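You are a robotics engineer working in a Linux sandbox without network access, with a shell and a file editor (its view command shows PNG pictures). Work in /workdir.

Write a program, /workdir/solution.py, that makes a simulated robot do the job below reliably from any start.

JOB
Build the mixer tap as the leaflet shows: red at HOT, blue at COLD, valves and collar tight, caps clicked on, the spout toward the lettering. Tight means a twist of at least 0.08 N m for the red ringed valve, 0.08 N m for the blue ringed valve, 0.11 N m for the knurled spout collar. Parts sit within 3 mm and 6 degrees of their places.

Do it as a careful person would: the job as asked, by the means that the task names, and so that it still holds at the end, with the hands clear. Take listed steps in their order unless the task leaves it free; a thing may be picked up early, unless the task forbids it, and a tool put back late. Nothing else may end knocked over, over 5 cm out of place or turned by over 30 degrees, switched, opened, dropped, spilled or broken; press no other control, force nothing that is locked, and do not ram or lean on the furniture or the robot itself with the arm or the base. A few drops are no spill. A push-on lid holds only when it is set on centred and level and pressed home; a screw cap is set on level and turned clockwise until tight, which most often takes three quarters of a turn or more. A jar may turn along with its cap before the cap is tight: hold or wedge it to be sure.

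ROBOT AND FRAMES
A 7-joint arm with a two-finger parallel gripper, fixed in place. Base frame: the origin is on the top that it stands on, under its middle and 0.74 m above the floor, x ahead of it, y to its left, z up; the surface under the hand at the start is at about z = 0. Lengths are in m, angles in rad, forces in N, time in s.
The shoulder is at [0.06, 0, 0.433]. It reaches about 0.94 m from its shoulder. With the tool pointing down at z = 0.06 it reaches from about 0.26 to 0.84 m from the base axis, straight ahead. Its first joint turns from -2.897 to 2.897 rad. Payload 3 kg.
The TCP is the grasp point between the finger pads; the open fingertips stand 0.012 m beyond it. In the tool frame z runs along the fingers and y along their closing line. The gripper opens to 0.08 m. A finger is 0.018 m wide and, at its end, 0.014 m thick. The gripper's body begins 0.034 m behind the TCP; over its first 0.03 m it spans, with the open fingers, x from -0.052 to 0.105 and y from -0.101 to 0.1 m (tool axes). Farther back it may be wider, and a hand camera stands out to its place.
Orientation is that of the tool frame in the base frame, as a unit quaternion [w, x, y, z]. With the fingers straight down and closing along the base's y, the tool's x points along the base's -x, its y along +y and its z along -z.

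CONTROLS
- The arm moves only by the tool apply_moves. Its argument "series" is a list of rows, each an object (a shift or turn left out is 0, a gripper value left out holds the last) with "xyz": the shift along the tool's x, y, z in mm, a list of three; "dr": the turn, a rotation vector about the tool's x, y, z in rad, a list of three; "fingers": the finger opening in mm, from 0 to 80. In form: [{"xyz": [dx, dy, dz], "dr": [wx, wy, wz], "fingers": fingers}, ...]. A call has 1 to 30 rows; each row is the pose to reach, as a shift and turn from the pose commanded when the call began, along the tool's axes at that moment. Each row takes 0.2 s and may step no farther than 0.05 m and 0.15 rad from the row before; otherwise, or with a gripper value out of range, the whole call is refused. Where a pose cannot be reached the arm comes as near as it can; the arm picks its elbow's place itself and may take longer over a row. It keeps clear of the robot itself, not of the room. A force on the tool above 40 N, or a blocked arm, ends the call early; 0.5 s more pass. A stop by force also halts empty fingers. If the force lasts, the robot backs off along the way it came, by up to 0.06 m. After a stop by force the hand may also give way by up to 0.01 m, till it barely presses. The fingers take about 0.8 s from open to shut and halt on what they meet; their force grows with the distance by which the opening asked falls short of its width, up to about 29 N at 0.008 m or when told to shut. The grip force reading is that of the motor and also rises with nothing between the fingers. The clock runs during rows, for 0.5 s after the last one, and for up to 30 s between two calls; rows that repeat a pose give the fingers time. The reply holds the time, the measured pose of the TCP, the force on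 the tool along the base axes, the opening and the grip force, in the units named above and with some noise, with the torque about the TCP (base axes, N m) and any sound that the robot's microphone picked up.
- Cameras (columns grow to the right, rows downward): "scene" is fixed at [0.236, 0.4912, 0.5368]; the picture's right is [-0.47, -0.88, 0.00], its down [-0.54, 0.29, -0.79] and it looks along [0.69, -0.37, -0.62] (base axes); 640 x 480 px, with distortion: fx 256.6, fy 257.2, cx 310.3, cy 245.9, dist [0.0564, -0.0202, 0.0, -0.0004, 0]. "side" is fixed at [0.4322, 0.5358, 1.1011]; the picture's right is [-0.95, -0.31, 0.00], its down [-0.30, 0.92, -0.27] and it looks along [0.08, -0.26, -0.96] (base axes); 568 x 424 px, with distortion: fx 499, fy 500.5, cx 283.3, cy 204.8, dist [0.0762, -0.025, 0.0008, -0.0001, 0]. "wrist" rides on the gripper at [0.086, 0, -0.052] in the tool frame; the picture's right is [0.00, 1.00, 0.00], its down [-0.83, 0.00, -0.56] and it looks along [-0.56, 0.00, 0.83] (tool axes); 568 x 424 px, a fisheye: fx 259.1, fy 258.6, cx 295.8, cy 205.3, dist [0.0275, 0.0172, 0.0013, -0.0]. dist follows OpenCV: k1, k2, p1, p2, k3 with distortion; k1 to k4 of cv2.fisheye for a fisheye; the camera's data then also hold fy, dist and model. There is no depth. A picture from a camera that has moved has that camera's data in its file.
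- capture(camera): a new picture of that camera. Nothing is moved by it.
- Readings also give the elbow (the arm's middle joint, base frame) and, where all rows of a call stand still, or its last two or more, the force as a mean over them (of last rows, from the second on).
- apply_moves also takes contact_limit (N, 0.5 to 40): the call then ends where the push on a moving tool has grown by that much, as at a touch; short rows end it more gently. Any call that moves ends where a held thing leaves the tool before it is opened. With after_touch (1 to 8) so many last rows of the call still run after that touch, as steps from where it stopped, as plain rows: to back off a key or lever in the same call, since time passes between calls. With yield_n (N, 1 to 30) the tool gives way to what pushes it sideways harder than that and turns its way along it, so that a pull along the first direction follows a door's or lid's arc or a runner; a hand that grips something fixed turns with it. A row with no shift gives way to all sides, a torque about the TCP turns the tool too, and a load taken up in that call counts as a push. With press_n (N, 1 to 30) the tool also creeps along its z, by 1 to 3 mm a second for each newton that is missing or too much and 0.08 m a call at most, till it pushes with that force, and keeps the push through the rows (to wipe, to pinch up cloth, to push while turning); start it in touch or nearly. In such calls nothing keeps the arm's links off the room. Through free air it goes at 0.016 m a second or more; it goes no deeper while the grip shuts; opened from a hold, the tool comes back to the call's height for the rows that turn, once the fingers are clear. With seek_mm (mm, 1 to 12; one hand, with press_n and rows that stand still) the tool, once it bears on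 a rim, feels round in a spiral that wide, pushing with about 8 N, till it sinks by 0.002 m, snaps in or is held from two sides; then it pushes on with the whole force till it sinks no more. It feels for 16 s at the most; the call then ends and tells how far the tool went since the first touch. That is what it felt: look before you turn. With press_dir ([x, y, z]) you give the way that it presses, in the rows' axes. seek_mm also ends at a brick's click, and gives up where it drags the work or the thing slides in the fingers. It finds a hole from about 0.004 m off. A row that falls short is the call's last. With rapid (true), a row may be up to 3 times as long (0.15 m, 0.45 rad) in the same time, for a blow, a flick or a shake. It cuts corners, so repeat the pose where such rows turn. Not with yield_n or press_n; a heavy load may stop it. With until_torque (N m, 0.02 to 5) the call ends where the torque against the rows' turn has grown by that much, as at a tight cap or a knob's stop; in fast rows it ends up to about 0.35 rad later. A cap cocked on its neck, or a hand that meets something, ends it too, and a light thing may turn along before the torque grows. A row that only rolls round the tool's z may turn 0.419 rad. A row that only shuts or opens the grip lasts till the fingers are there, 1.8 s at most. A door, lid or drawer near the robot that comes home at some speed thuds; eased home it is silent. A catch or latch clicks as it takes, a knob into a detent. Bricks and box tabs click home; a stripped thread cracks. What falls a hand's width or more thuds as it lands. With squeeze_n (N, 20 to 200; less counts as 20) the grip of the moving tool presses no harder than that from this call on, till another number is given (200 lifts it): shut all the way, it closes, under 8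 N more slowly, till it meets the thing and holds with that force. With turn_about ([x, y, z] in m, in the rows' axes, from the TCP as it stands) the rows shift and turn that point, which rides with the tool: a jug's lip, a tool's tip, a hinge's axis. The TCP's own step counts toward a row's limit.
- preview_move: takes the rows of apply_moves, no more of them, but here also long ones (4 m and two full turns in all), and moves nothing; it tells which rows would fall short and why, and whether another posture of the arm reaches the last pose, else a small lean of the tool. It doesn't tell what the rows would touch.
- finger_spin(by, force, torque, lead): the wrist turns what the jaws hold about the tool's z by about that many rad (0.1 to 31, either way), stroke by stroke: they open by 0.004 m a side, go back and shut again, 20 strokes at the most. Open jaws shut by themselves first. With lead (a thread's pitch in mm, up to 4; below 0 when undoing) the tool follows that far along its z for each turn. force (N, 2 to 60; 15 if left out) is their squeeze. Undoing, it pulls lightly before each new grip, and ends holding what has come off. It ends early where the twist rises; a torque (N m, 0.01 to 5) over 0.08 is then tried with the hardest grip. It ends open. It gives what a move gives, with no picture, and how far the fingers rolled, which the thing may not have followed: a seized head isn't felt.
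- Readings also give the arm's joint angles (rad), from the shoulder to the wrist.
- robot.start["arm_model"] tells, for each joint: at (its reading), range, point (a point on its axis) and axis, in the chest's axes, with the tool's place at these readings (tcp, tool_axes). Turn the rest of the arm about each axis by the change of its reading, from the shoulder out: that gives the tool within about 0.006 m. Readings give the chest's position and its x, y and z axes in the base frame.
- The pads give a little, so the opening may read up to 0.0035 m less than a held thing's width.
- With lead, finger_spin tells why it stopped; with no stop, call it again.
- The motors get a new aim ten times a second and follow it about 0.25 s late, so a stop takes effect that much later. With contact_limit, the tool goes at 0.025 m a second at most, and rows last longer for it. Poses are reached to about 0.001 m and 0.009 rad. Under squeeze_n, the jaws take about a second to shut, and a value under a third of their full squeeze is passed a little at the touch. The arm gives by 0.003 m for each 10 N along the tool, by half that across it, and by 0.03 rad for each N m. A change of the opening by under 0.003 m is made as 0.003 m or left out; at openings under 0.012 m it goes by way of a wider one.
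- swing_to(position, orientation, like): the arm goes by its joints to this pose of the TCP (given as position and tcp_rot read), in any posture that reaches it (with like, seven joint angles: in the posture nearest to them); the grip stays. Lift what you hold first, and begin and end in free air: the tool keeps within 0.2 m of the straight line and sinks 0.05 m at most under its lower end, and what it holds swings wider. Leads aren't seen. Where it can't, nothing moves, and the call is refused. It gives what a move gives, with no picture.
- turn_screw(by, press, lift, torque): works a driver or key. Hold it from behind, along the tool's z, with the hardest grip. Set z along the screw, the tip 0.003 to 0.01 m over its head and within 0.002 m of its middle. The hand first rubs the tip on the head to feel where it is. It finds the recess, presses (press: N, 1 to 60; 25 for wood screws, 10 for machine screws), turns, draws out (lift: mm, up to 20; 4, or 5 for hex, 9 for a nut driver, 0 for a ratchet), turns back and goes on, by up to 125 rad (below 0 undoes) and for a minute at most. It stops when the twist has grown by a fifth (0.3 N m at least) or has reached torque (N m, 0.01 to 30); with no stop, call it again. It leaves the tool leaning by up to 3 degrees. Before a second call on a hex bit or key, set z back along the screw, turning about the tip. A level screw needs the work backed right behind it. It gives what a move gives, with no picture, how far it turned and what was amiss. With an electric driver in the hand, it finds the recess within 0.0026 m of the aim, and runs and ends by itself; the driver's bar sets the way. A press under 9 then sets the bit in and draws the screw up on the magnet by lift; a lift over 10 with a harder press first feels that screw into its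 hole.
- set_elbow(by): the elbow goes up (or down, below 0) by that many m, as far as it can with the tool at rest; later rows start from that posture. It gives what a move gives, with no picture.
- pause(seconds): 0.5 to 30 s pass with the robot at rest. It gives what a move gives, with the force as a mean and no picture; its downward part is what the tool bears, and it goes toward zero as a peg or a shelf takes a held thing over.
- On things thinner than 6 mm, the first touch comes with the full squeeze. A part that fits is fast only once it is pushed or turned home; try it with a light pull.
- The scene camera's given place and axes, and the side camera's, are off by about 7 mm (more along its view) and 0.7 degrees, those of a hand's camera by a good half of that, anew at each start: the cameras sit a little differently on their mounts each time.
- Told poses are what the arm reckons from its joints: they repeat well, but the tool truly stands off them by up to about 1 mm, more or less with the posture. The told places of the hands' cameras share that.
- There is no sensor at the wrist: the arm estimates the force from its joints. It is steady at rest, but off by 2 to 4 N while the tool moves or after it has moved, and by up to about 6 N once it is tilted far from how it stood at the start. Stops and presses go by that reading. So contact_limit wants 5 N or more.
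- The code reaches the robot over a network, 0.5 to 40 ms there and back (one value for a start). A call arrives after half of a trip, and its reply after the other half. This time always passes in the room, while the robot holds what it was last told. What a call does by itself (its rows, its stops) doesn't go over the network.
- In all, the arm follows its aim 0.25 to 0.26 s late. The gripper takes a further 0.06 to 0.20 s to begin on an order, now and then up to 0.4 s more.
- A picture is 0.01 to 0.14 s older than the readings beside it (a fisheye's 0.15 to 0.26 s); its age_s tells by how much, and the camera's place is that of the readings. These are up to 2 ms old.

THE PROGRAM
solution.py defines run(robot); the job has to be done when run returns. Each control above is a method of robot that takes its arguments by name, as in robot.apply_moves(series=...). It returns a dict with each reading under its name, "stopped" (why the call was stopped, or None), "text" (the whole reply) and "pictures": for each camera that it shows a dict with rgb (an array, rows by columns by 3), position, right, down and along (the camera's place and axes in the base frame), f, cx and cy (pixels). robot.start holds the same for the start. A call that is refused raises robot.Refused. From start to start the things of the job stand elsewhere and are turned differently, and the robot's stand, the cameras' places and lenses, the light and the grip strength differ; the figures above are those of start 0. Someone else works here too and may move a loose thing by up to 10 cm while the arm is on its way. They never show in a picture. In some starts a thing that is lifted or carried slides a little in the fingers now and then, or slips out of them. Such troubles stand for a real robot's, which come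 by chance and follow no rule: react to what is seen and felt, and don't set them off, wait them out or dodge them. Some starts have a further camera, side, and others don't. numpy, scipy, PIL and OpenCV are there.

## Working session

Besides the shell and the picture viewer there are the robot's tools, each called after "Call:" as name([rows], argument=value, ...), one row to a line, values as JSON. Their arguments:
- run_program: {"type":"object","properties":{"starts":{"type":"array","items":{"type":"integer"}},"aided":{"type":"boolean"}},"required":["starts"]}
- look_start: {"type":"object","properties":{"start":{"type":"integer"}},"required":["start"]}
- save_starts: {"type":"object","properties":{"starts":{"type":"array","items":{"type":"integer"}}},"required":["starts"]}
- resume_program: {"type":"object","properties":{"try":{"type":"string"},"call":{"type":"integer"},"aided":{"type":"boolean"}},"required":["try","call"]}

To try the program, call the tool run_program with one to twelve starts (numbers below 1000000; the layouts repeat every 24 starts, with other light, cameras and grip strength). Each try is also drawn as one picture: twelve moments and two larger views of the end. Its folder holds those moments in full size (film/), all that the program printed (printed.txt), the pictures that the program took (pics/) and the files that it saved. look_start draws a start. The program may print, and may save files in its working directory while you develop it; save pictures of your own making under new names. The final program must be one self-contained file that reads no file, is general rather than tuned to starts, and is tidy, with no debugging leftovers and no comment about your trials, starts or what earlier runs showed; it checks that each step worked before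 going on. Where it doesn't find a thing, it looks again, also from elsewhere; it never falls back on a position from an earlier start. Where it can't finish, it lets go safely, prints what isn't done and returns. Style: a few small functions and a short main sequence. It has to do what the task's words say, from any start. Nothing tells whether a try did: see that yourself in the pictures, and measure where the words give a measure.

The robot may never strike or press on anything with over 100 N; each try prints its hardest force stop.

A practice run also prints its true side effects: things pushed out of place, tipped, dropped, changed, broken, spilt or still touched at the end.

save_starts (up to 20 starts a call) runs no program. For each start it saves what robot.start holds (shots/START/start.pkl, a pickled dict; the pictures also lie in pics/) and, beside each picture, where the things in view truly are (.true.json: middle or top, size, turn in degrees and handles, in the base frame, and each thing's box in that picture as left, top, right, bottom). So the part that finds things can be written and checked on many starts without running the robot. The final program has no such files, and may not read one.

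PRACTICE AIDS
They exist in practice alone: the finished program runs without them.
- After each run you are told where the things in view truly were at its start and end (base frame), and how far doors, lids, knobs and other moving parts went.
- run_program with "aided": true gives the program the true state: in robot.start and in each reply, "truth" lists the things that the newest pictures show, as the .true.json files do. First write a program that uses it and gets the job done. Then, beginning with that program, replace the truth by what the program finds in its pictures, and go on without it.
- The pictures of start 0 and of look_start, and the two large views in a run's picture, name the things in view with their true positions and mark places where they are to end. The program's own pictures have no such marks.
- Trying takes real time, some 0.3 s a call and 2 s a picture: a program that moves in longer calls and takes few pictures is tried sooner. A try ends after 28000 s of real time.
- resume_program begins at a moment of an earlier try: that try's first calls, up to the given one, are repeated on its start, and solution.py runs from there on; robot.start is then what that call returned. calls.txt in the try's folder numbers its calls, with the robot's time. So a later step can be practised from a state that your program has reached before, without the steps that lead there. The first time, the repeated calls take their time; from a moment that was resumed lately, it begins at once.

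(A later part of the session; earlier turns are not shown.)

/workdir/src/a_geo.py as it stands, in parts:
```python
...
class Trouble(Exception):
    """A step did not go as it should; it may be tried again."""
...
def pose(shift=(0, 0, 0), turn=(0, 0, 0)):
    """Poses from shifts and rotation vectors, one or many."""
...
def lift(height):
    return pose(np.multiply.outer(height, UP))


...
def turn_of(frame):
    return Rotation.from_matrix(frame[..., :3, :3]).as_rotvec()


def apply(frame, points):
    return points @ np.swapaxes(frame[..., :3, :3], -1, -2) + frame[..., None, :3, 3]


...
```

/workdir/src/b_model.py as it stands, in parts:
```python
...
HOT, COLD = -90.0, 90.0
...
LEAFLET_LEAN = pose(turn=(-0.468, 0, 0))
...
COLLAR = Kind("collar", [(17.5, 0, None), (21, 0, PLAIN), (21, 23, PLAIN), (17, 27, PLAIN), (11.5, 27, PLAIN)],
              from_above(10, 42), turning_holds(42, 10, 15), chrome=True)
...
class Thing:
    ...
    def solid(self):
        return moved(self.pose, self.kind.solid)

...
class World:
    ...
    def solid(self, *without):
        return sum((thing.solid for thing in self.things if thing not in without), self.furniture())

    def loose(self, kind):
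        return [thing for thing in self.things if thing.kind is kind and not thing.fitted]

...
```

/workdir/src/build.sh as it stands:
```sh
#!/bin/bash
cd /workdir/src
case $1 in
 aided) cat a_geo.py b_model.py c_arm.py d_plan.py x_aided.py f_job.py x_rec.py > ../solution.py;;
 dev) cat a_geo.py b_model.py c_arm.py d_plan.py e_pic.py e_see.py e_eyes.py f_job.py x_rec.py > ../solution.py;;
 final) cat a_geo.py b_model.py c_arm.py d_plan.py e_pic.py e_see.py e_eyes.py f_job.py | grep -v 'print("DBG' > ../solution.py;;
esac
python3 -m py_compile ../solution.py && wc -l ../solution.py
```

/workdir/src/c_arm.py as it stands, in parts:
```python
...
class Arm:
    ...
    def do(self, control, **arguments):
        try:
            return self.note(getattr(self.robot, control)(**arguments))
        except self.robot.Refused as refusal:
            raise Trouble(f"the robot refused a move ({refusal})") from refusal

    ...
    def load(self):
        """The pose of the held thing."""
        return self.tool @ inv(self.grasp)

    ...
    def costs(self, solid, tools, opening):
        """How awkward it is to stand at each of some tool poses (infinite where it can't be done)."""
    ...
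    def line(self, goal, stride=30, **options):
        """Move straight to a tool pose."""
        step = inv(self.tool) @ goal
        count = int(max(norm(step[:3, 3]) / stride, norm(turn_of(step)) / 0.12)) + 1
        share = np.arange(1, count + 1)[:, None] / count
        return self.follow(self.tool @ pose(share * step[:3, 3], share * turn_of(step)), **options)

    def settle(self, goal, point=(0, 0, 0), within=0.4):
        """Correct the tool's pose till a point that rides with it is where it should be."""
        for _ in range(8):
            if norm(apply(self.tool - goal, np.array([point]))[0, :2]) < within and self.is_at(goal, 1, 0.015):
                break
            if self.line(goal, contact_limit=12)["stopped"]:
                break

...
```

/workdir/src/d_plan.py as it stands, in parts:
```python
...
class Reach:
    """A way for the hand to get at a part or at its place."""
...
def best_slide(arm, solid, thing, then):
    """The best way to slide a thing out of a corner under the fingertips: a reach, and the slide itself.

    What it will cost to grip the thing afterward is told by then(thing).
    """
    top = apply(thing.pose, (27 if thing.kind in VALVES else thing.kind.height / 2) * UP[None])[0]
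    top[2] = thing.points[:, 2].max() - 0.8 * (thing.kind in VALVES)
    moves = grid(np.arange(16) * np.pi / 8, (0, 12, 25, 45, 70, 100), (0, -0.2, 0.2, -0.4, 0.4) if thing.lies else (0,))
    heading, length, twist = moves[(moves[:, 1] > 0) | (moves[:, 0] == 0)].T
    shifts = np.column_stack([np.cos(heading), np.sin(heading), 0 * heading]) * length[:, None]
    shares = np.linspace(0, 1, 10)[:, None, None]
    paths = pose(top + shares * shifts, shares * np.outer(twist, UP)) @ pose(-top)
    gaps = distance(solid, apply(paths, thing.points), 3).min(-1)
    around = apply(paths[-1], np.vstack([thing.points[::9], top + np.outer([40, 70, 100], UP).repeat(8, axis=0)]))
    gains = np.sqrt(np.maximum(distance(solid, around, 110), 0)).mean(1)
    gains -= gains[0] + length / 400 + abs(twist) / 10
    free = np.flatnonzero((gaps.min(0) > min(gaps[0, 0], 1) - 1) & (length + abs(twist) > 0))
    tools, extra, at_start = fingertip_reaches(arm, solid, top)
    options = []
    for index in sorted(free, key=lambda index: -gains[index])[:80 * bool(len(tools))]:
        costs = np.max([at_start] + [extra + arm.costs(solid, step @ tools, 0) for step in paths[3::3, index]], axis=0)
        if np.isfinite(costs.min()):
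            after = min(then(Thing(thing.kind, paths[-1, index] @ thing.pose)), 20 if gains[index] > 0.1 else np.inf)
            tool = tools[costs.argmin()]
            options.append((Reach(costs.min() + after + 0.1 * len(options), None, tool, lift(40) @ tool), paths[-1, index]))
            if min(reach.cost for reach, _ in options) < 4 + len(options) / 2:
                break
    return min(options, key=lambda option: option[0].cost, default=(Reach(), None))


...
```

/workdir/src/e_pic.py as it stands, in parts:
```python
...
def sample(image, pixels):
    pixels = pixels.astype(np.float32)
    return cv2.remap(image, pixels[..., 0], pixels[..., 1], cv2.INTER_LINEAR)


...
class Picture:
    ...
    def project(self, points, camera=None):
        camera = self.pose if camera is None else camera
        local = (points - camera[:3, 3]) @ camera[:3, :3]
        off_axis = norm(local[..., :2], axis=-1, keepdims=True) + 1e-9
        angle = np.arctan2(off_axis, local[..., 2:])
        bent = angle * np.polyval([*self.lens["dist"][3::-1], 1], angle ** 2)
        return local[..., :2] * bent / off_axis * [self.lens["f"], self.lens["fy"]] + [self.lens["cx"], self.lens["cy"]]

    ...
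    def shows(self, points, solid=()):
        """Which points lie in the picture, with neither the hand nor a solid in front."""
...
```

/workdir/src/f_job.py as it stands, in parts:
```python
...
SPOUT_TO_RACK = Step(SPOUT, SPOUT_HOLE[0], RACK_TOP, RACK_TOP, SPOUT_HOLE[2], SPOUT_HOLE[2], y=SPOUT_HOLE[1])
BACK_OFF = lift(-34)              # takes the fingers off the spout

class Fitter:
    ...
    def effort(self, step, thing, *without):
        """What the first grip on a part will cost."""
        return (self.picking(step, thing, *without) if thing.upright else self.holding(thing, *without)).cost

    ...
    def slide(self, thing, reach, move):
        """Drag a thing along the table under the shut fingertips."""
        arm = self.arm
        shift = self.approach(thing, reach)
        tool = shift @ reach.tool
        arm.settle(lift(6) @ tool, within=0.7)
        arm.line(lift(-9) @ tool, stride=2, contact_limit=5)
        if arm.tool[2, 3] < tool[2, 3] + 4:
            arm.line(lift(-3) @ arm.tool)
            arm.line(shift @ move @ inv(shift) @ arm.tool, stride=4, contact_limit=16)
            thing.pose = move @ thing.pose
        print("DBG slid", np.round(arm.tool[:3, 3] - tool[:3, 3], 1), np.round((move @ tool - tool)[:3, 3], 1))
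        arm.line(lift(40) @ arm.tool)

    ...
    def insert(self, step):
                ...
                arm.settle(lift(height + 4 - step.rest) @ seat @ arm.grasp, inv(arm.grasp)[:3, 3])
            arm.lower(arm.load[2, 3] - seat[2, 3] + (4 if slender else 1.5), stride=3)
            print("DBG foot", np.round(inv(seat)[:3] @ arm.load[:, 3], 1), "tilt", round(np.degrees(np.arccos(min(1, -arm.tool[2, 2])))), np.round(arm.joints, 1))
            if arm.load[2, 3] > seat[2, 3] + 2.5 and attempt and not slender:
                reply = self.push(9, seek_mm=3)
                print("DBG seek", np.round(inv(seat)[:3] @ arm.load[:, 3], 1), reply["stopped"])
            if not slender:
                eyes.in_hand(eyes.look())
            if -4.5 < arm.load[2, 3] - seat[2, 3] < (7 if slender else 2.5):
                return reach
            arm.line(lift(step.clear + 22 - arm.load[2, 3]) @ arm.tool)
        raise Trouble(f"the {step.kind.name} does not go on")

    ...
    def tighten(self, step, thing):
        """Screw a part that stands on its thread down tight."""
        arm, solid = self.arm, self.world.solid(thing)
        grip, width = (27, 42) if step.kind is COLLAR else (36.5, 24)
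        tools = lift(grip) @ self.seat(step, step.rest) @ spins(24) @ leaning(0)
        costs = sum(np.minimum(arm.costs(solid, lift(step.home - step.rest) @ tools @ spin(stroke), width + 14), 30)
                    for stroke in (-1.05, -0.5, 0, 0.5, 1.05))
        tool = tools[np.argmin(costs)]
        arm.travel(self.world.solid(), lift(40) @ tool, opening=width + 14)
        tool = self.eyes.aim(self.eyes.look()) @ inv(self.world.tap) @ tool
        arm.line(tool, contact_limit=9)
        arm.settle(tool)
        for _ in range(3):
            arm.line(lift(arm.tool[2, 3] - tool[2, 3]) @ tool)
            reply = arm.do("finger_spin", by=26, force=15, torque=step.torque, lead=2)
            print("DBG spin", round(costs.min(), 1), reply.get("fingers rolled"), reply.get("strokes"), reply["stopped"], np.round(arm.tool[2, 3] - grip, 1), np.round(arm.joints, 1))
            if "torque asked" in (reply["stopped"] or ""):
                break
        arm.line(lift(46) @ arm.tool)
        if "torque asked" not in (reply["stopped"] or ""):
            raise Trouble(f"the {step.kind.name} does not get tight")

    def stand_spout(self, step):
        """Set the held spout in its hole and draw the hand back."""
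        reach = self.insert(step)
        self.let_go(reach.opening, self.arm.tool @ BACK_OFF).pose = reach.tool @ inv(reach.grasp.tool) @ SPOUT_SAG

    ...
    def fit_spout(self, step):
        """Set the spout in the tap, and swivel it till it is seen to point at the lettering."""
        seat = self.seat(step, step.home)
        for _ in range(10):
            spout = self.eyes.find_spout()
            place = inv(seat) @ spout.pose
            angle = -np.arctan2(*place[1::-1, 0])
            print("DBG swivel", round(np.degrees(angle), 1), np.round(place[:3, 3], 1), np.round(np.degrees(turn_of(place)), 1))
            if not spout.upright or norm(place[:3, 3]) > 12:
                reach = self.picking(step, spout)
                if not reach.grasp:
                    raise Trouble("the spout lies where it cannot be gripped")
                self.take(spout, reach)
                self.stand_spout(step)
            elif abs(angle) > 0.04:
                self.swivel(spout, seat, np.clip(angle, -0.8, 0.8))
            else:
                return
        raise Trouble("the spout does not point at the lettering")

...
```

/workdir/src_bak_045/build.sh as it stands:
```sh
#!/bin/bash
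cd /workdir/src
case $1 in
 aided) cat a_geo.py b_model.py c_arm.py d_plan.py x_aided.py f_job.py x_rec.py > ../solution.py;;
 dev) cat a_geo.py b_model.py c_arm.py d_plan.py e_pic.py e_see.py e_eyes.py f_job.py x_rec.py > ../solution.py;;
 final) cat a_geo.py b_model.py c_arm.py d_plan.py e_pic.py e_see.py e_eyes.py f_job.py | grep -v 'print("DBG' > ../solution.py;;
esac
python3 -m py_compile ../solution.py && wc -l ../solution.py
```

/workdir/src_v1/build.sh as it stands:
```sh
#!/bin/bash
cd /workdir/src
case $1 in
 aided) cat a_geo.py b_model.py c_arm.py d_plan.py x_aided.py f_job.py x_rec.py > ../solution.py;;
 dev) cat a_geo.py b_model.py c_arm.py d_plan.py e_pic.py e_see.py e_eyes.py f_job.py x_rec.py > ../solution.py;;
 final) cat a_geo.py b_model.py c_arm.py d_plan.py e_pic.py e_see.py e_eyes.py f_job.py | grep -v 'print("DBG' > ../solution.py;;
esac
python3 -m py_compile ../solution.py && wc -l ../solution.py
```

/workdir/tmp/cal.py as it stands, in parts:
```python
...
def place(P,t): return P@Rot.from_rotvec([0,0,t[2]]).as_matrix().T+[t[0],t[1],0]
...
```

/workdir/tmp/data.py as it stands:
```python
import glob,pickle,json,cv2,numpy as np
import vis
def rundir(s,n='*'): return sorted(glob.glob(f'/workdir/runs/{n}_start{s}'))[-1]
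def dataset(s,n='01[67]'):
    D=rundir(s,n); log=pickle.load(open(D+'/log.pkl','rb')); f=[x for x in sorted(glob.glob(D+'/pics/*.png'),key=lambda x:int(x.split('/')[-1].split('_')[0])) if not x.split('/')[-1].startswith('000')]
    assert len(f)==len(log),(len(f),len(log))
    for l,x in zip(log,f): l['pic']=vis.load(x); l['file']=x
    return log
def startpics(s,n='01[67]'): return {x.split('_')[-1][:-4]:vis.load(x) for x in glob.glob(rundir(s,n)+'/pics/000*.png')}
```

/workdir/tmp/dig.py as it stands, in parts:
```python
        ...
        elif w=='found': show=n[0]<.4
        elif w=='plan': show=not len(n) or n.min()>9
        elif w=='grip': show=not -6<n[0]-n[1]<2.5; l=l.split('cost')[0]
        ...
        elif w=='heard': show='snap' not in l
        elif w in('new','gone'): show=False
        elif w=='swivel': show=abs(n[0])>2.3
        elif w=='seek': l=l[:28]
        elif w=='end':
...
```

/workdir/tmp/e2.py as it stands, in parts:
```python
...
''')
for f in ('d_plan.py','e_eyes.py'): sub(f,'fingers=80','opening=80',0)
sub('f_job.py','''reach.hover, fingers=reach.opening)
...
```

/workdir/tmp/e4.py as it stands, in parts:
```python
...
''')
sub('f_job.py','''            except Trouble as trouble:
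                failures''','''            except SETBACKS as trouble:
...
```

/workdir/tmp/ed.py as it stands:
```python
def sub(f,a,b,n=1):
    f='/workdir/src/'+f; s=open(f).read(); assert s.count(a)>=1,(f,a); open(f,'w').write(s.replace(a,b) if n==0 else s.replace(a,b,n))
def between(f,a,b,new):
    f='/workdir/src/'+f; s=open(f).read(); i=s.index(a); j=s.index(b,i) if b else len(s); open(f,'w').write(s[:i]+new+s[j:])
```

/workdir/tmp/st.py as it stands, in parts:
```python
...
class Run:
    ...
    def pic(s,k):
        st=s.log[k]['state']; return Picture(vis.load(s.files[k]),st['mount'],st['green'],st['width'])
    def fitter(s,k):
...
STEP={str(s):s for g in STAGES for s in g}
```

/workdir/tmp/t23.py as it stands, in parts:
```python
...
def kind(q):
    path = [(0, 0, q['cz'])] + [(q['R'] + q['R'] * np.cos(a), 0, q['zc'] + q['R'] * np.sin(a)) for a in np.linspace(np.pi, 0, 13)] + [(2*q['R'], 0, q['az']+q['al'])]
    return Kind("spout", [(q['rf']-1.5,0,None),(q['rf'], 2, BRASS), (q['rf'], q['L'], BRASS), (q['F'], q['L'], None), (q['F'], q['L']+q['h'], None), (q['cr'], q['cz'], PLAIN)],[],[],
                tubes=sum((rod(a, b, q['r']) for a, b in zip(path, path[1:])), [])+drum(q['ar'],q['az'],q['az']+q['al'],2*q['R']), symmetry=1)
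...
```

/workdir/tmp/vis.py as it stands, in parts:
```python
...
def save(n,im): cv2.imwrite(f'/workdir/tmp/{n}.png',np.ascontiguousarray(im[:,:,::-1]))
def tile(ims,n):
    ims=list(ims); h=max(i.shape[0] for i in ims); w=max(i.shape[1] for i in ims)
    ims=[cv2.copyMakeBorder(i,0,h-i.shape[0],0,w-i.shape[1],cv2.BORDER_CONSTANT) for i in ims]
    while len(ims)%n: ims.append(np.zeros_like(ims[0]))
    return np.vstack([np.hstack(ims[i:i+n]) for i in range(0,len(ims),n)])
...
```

View /workdir/tmp/a.png

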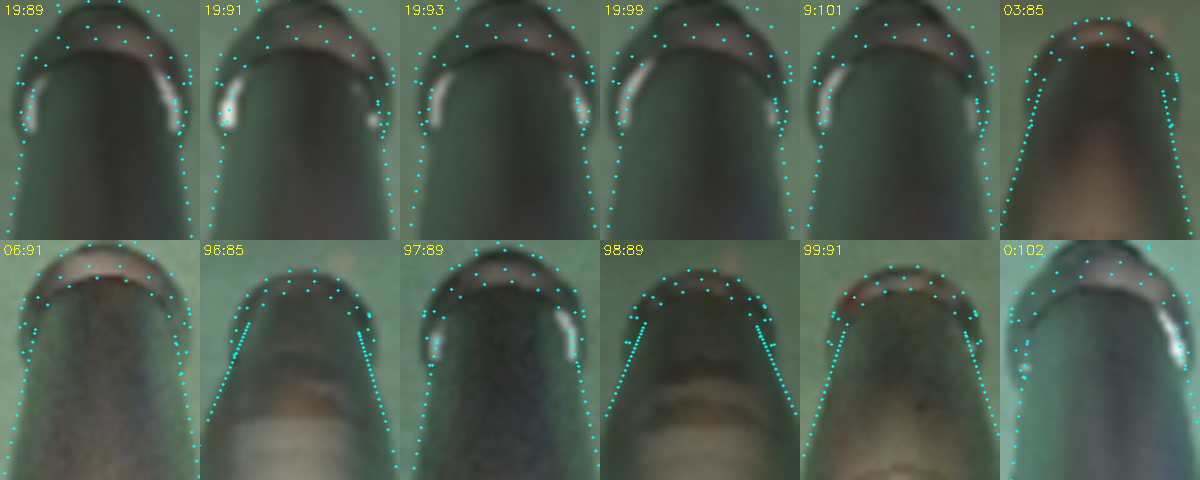

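```bash
cd /workdir/tmp; grep -h "DBG spin" ../runs/04[25]*/log.txt | awk '$4>3{printf "%.2f/%s ",$4/$5,$5}'; echo; python3 - <<'E'
import pickle,numpy as np
c=pickle.load(open('/workdir/runs/045_start105/calls.pkl','rb'))
idx=[i for i,x in enumerate(c) if x[1]=='finger_spin'][-2:]
for x in c[idx[0]-2:idx[1]+2]: print(x[0],x[1],x[4],x[5],np.round(x[9],2),(x[7] or '')[:50])
E
```

```text
2.62/7 2.37/8 2.07/7 0.68/5 2.59/7 2.39/8 2.25/8 2.25/8 2.52/7 2.21/8 2.59/7 2.25/8 2.23/8 2.52/7 2.62/7 2.52/7 2.49/7 2.57/7 2.20/8 2.67/7 2.28/8 2.27/8 2.67/7 2.36/8 2.69/7 2.57/7 2.54/7 2.06/7 1.01/4 2.37/8 2.25/8 2.27/8 2.37/8 2.74/7 2.18/8 2.35/8 2.59/7 2.62/7 2.47/7 2.22/8 2.57/7 2.52/7 2.54/7 2.57/7 2.72/7 2.67/7 2.49/7 2.28/8 2.24/8 2.57/7 2.49/7 2.20/8 2.49/7 2.28/8 2.30/6 0.67/8 2.38/8 2.62/7 2.57/7 2.35/8 2.67/7 2.22/8 2.67/7 2.47/7 2.64/7 2.59/7 2.52/7 2.62/7 2.25/8 2.23/8 2.22/8 2.38/8 2.67/7 1.55/8 0.62/9 
405 apply_moves [579.5 126.8 101.6] [-2.8, -0.2, 0.5] [ 0.21  0.6   0.02  2.22 -0.03  0.32 -0.53] 
406 apply_moves [579.6 126.8 101.7] [-1.5, -1.2, 1.7] [ 0.21  0.6   0.02  2.21 -0.03  0.33 -0.53] 
407 finger_spin [578.6 128.4  95.6] [-2.3, 0.8, 1.9] [ 0.42  0.63 -0.14  2.21  0.26  0.32  0.62] the force on the tool passed its limit at 40 N (th
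408 apply_moves [578.9 127.   96.1] [-5.6, -1.0, 3.5] [ 0.13  0.62  0.09  2.21 -0.18  0.32 -0.42] 
409 finger_spin [579.9 127.5  94.6] [-0.4, 0.9, 0.9] [-0.02  0.64  0.21  2.19 -0.36  0.35 -1.25] the twist at the wrist rose to the torque asked fo
410 apply_moves [579.3 127.5 140.6] [-1.2, 0.5, -0.2] [-0.06  0.52  0.27  2.23 -0.31  0.43 -1.28] 
```

```bash
cd /workdir/tmp; cat > e5.py <<'E'
from ed import *
sub('f_job.py','(27, 42) if step.kind is COLLAR','(29, 42) if step.kind is COLLAR')
between('f_job.py','''        arm.settle(tool)
        for _ in range(3):''','    def stand_spout','''        sunk, tight = 0.0, False
        for _ in range(6):
            arm.settle(lift(-sunk) @ tool)
            reply = arm.do("finger_spin", by=11, force=15, torque=step.torque, lead=PITCH)
            print("DBG spin", round(costs.min(), 1), reply.get("fingers rolled"), reply.get("strokes"), reply["stopped"], np.round(arm.tool[2, 3] - grip, 1), np.round(arm.joints, 1))
            tight = "torque asked" in (reply["stopped"] or "")
            if tight:
                break
            sunk = min(sunk + PITCH * reply.get("fingers rolled", 0) / (2 * np.pi), step.rest - step.home)
            arm.line(lift(-sunk) @ tool)
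        arm.line(lift(46) @ arm.tool)
        if not tight:
            raise Trouble(f"the {step.kind.name} does not get tight")

''')
sub('f_job.py','''BACK_OFF =''','''PITCH = 2.0                       # of the threads
BACK_OFF =''')
sub('f_job.py','(7 if slender else 2.5)','(14 if slender else 2.5)')
sub('f_job.py','''if not spout.upright or norm(place[:3, 3]) > 12:''','''if not spout.upright or norm(place[:2, 3]) > 12 or place[2, 3] > 3:''')
sub('f_job.py','''            arm.line(shift @ move @ inv(shift) @ arm.tool, stride=4, contact_limit=16)
            thing.pose = move @ thing.pose
''','''            start = arm.tool
            arm.line(shift @ move @ inv(shift) @ start, stride=4, contact_limit=16)
            thing.pose = arm.tool @ inv(start) @ thing.pose
''') if 0 else 0
sub('d_plan.py','''    gains -= gains[0] + length / 400 + abs(twist) / 10
''','''    gains -= gains[0] + length / 400 + abs(twist) / 10
    rolling = norm(np.cross(shifts, thing.pose[:3, 2]), axis=1) / 25 * (thing.kind in VALVES)    # a hexagon may tip up and jam
''')
sub('d_plan.py','key=lambda index: -gains[index])','key=lambda index: rolling[index] / 3 - gains[index])')
sub('d_plan.py','Reach(costs.min() + after + 0.1 * len(options), None','Reach(costs.min() + after + rolling[index] + 0.1 * len(options), None')
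E
python3 e5.py; cat > t30.py <<'E'
from st import *
for name,k,nm in [('045_start102',11,'red valve at HOT'),('045_start102',27,'red valve at HOT'),('045_start100',23,'blue valve at COLD'),('045_start99',22,'red valve at HOT'),('045_start98',22,'red valve at HOT'),('045_start97',11,'red valve at HOT'),('045_start97',24,'blue valve at COLD'),('045_start106',22,'red valve at HOT'),('045_start104',22,'blue valve at COLD')]:
    R=Run(name); F=R.fitter(k+1); step=STEP[nm]; th=F.world.loose(step.kind)[0]; t=time.time()
    r,m=best_slide(F.arm,F.world.solid(th),th,lambda s:F.effort(step,s,th))
    loc=inv(th.pose)@m@th.pose
    d=(m@np.r_[th.middle,1])[:3]-th.middle
    print(name,k,'cost %.1f'%r.cost,'axial %.0f side %.0f twist %.1f'%(d@th.pose[:3,2],norm(np.cross(d,th.pose[:3,2])),turn_of(m)[2]),'after %.1f'%F.effort(step,Thing(th.kind,m@th.pose),th),'%.0fs'%(time.time()-t))
E
python3 t30.py
```

```text
045_start102 11 cost 1.0 axial 99 side 16 twist -0.4 after 0.3 3s
045_start102 27 cost 1.0 axial 99 side 18 twist -0.4 after 0.2 3s
045_start100 23 cost 4.0 axial 45 side 5 twist 0.2 after 2.9 3s
045_start99 22 cost 0.8 axial 99 side 14 twist -0.4 after 0.1 2s
045_start98 22 cost 8.6 axial 9 side 8 twist 0.4 after 7.0 5s
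045_start97 11 cost 4.3 axial 10 side 7 twist -0.2 after 3.1 3s
045_start97 24 cost 6.9 axial 12 side 1 twist -0.4 after 4.3 4s
045_start106 22 cost 1.7 axial -12 side 2 twist 0.4 after 1.6 2s
045_start104 22 cost 2.3 axial 0 side 0 twist -0.4 after 2.0 2s
```

```bash
cd /workdir; ls -t tmp/*.png | head -30 | tr '\n' ' '; ls tmp/*leaf* runs/00[1-4]*/ 2>/dev/null | head -30; cat start0/pics/000_side.json | head -c 600; ls start0 start0/pics
```

```text
tmp/a.png tmp/b.png tmp/lay.png tmp/sc3.png tmp/sc2.png tmp/sc1.png tmp/sc0.png runs/003_start10/:
calls.txt
film
film.png
pics
printed.txt
solution.py

runs/004_start10/:
calls.txt
film
film.png
pics
printed.txt
solution.py
{"position": [0.4322, 0.5358, 1.1011], "right": [-0.9511, -0.309, 0.0], "down": [-0.2973, 0.9153, -0.2717], "along": [0.0839, -0.2584, -0.9624], "f": 499.0, "cx": 283.3, "cy": 204.8, "fy": 500.5, "dist": [0.0762, -0.025, 0.0008, -0.0001, 0], "model": "radial", "age_s": 0.106}start0:
pics

start0/pics:
000_scene.json
000_scene.png
000_side.json
000_side.png
000_wrist.json
000_wrist.png
```

```bash
cd /workdir; ls runs/00[1-6]*/ | tr '\n' ' '; ls runs/00[3-6]*/pics | tr '\n' ' '; cat runs/004_start10/solution.py | tail -25
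```

```text
runs/003_start10/: calls.txt film film.png pics printed.txt solution.py  runs/004_start10/: calls.txt film film.png pics printed.txt solution.py  runs/005_start24/: calls.txt film film.png pics printed.txt solution.py  runs/006_start10/: calls.txt film film.png pics printed.txt solution.py runs/003_start10/pics: 000_scene.json 000_scene.png 000_side.json 000_side.png 000_wrist.json 000_wrist.png 003_wrist.json 003_wrist.png 006_wrist.json 006_wrist.png 008_wrist.json 008_wrist.png 010_wrist.json 010_wrist.png 012_wrist.json 012_wrist.png 014_wrist.json 014_wrist.png 017_wrist.json 017_wrist.png  runs/004_start10/pics: 000_scene.json 000_scene.png 000_side.json 000_side.png 000_wrist.json 000_wrist.png 007_wrist.json 007_wrist.png 013_wrist.json 013_wrist.png 019_wrist.json 019_wrist.png 025_wrist.json 025_wrist.png 031_wrist.json 031_wrist.png 037_wrist.json 037_wrist.png 043_wrist.json 043_wrist.png 049_wrist.json 049_wrist.png 055_wrist.json 055_wrist.png 061_wrist.json 061_wrist.png 067_wrist.json 067_wrist.png 073_wrist.json 073_wrist.png 079_wrist.json 079_wrist.png 085_wrist.json 085_wrist.png 091_wrist.json 091_wrist.png 097_wrist.json 097_wrist.png 103_wrist.json 103_wrist.png  runs/005_start24/pics: 000_scene.json 000_scene.png 000_side.json 000_side.png 000_wrist.json 000_wrist.png 008_scene.json 008_scene.png 009_wrist.json 009_wrist.png 015_scene.json 015_scene.png 016_wrist.json 016_wrist.png 022_scene.json 022_scene.png 023_wrist.json 023_wrist.png 029_scene.json 029_scene.png 030_wrist.json 030_wrist.png 035_scene.json 035_scene.png 036_wrist.json 036_wrist.png 041_wrist.json 041_wrist.png 045_wrist.json 045_wrist.png 048_wrist.json 048_wrist.png  runs/006_start10/pics: 000_scene.json 000_scene.png 000_side.json 000_side.png 000_wrist.json 000_wrist.png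 009_wrist.json 009_wrist.png 011_wrist.json 011_wrist.png 013_wrist.json 013_wrist.png 018_wrist.json 018_wrist.png 020_wrist.json 020_wrist.png 022_wrist.json 022_wrist.png 025_wrist.json 025_wrist.png 027_wrist.json 027_wrist.png 030_wrist.json 030_wrist.png 032_wrist.json 032_wrist.png 034_wrist.json 034_wrist.png             rows=[dict(xyz=(d*1000*k/n).tolist(),dr=(w*k/n).tolist()) for k in range(1,min(n,30)+1)]
            if fingers is not None: rows[0]['fingers']=fingers
            s.take(s.r.apply_moves(series=rows,**kw))
            if n<=30 or s.o['stopped']: break
        return s.o
def run(robot):
    a=Arm(robot)
    a.go(a.p+[0,0,0.03])
    def look(t,dirv,dist,down=None):
        t=np.array(t,float); dirv=unit(dirv)
        p,R=cam_pose(t+dist*dirv,t,[0,0,1] if down is None else down)
        print(np.round(p,3))
        o=a.go([a.p[0],a.p[1],max(a.p[2],0.26)]); o=a.go([p[0],p[1],max(p[2],.26)],R); o=a.go(p,R); robot.pause(seconds=0.5); robot.capture(camera='wrist'); print(o['stopped'],a.p)
    def top(t,back,h,yaw):
        x=np.array([np.cos(yaw),np.sin(yaw),0]); R=frame([0,0,-1],x); p=np.array([t[0],t[1],h])+back*x
        o=a.go([a.p[0],a.p[1],max(a.p[2],0.26)]); o=a.go([p[0],p[1],max(p[2],.26)],R); o=a.go(p,R); robot.pause(seconds=0.5); robot.capture(camera='wrist'); print(o['stopped'],a.p)
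    top([0.63,0.13],0,0.2,np.pi)
    for t,h in [([0.55,0.125],0.085),([0.63,0.125],0.085),([0.71,0.125],0.085)]:
        top(t,-0.07,h,-np.pi/2)
        top(t,0.02,h,-np.pi/2)
    for t,h in [([0.359,0.125],0.04),([0.503,-0.015],0.06),([0.833,0.002],0.045),([0.29,0.213],0.03)]:
        top(t,-0.07,h,np.pi)
        top(t,0.02,h,np.pi)
    top([0.615,0.307],0.0,0.11,np.pi)
    top([0.615,0.307],-0.05,0.11,np.pi)
```

```bash
cd /workdir/tmp; python3 - <<'E'
from vt import *
ims=[cv2.cvtColor(cv2.imread(f'/workdir/runs/003_start10/pics/{k}_wrist.png'),cv2.COLOR_BGR2RGB) for k in ('003','006','008','010')]
vis.save('a',vis.tile(ims,2))
E
```

```text
(no output)
```

View /workdir/tmp/a.png

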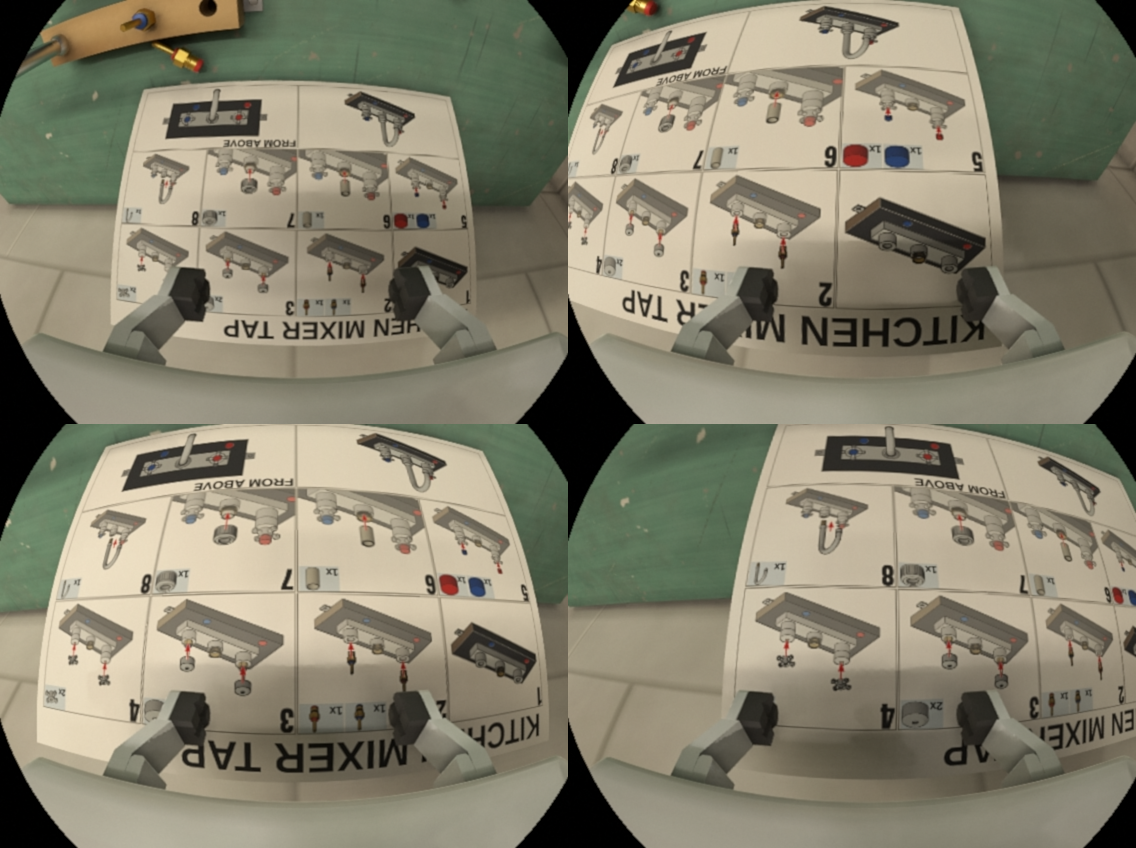

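```bash
cd /workdir/tmp; cat > t31.py <<'E'
from st import *
ims=[]
for s in (96,97,98,99,100,101,102,103,104,105,106,119):
    R=Run(f'045_start{s}'); lf=R.log[20]['state']['leaflet']@LEAFLET_LEAN
    u,v=np.meshgrid(np.linspace(-210,210,380),np.linspace(297,0,268)); P=apply(lf,np.stack([u,0*u,v],-1).reshape(-1,3))
    best=np.zeros(len(P)); im=np.zeros((len(P),3))
    for k in list(range(0,24))+list(range(len(R.log)-9,len(R.log)-1)):
        if R.log[k]['state'] is None: continue
        p=R.pic(k); d=p.eye-P; q=(d@-lf[:3,1])/norm(d,axis=1)**3*p.shows(P)
        c=sample(p.lens['rgb'],p.project(P).reshape(268,380,2)).reshape(-1,3); m=q>best; im[m]=c[m]; best[m]=q[m]
    ims.append(im.reshape(268,380,3).astype(np.uint8))
vis.save('a',vis.tile(ims,4))
E
python3 t31.py
```

```text
(no output)
```

View /workdir/tmp/a.png

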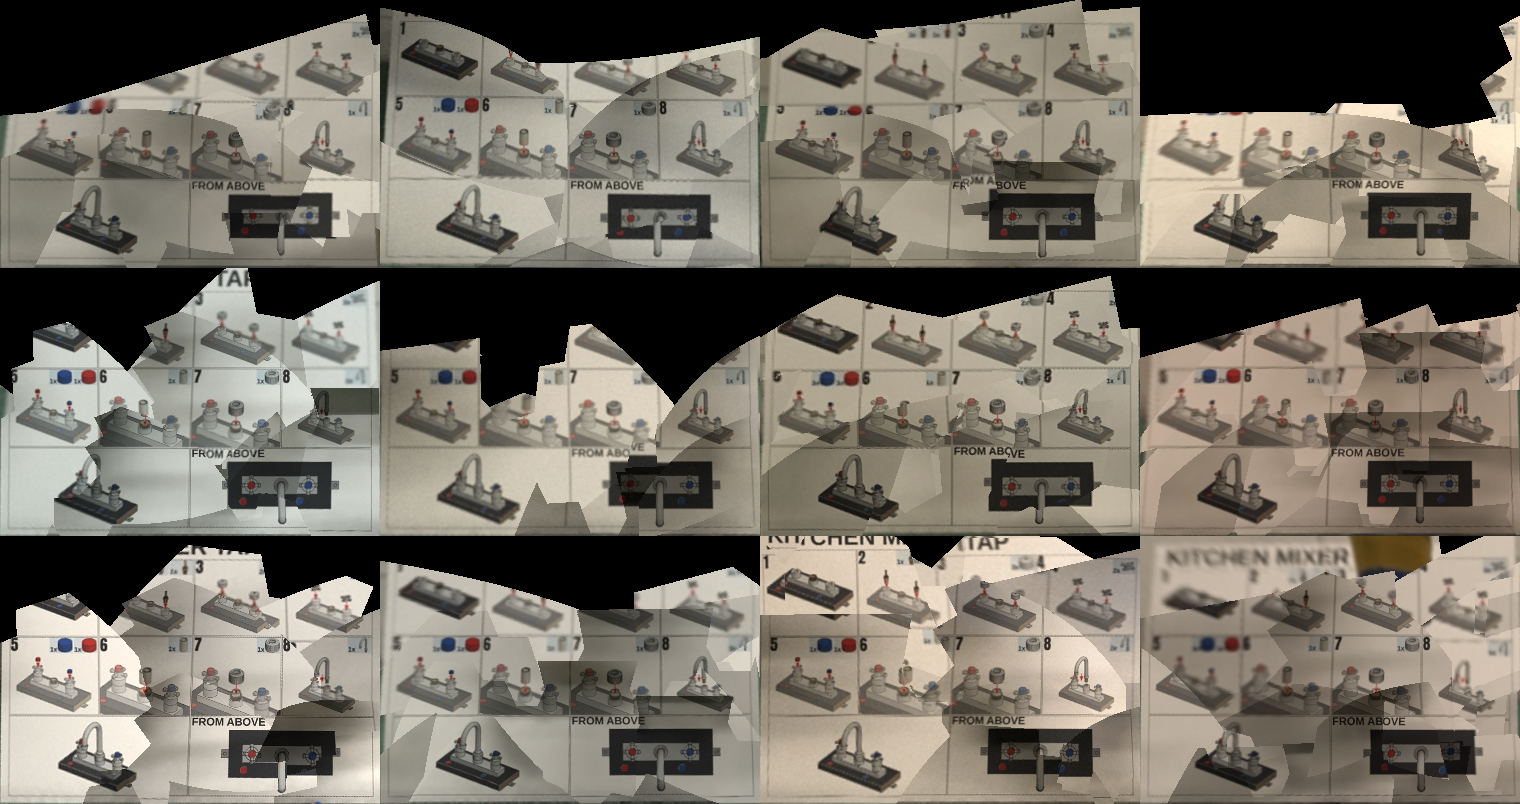

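```bash
cd /workdir; sed -i 's/elif abs(angle) > 0.04:/elif abs(angle) > 0.03:/' src/f_job.py; src/build.sh dev; python3 - <<'E'
import re
s=open('/workdir/tmp/dig.py').read()
s=s.replace("elif w in('new','gone'): show=False","elif w in('new','gone','elbow','laid','The'): show=False\n        elif w=='spout': show=n[0]<.5\n        elif w=='slide': show=n[0]>9 if len(n) else True\n        elif w=='slid': show=np.linalg.norm(n[:2]-n[3:5])>5")
s=s.replace("elif w=='swivel': show=abs(n[0])>2.3","elif w=='swivel': show=abs(n[0])>1.7 and n[3]>-50; l=l[:14]")
s=s.replace("elif w=='seek': l=l[:28]","elif w=='seek': l=l[:22]\n        elif w=='event': show='it sank' not in l; l=re.sub(r'stopped in row \\d+: the |\\(the readings.*af|; the commanded.*one','',l)")
s=s.replace("elif w=='plan': show=not len(n) or n.min()>9","elif w=='plan': show=len(n) and n.min()>12")
open('/workdir/tmp/dig.py','w').write(s)
E
```

```text
1822 ../solution.py
```

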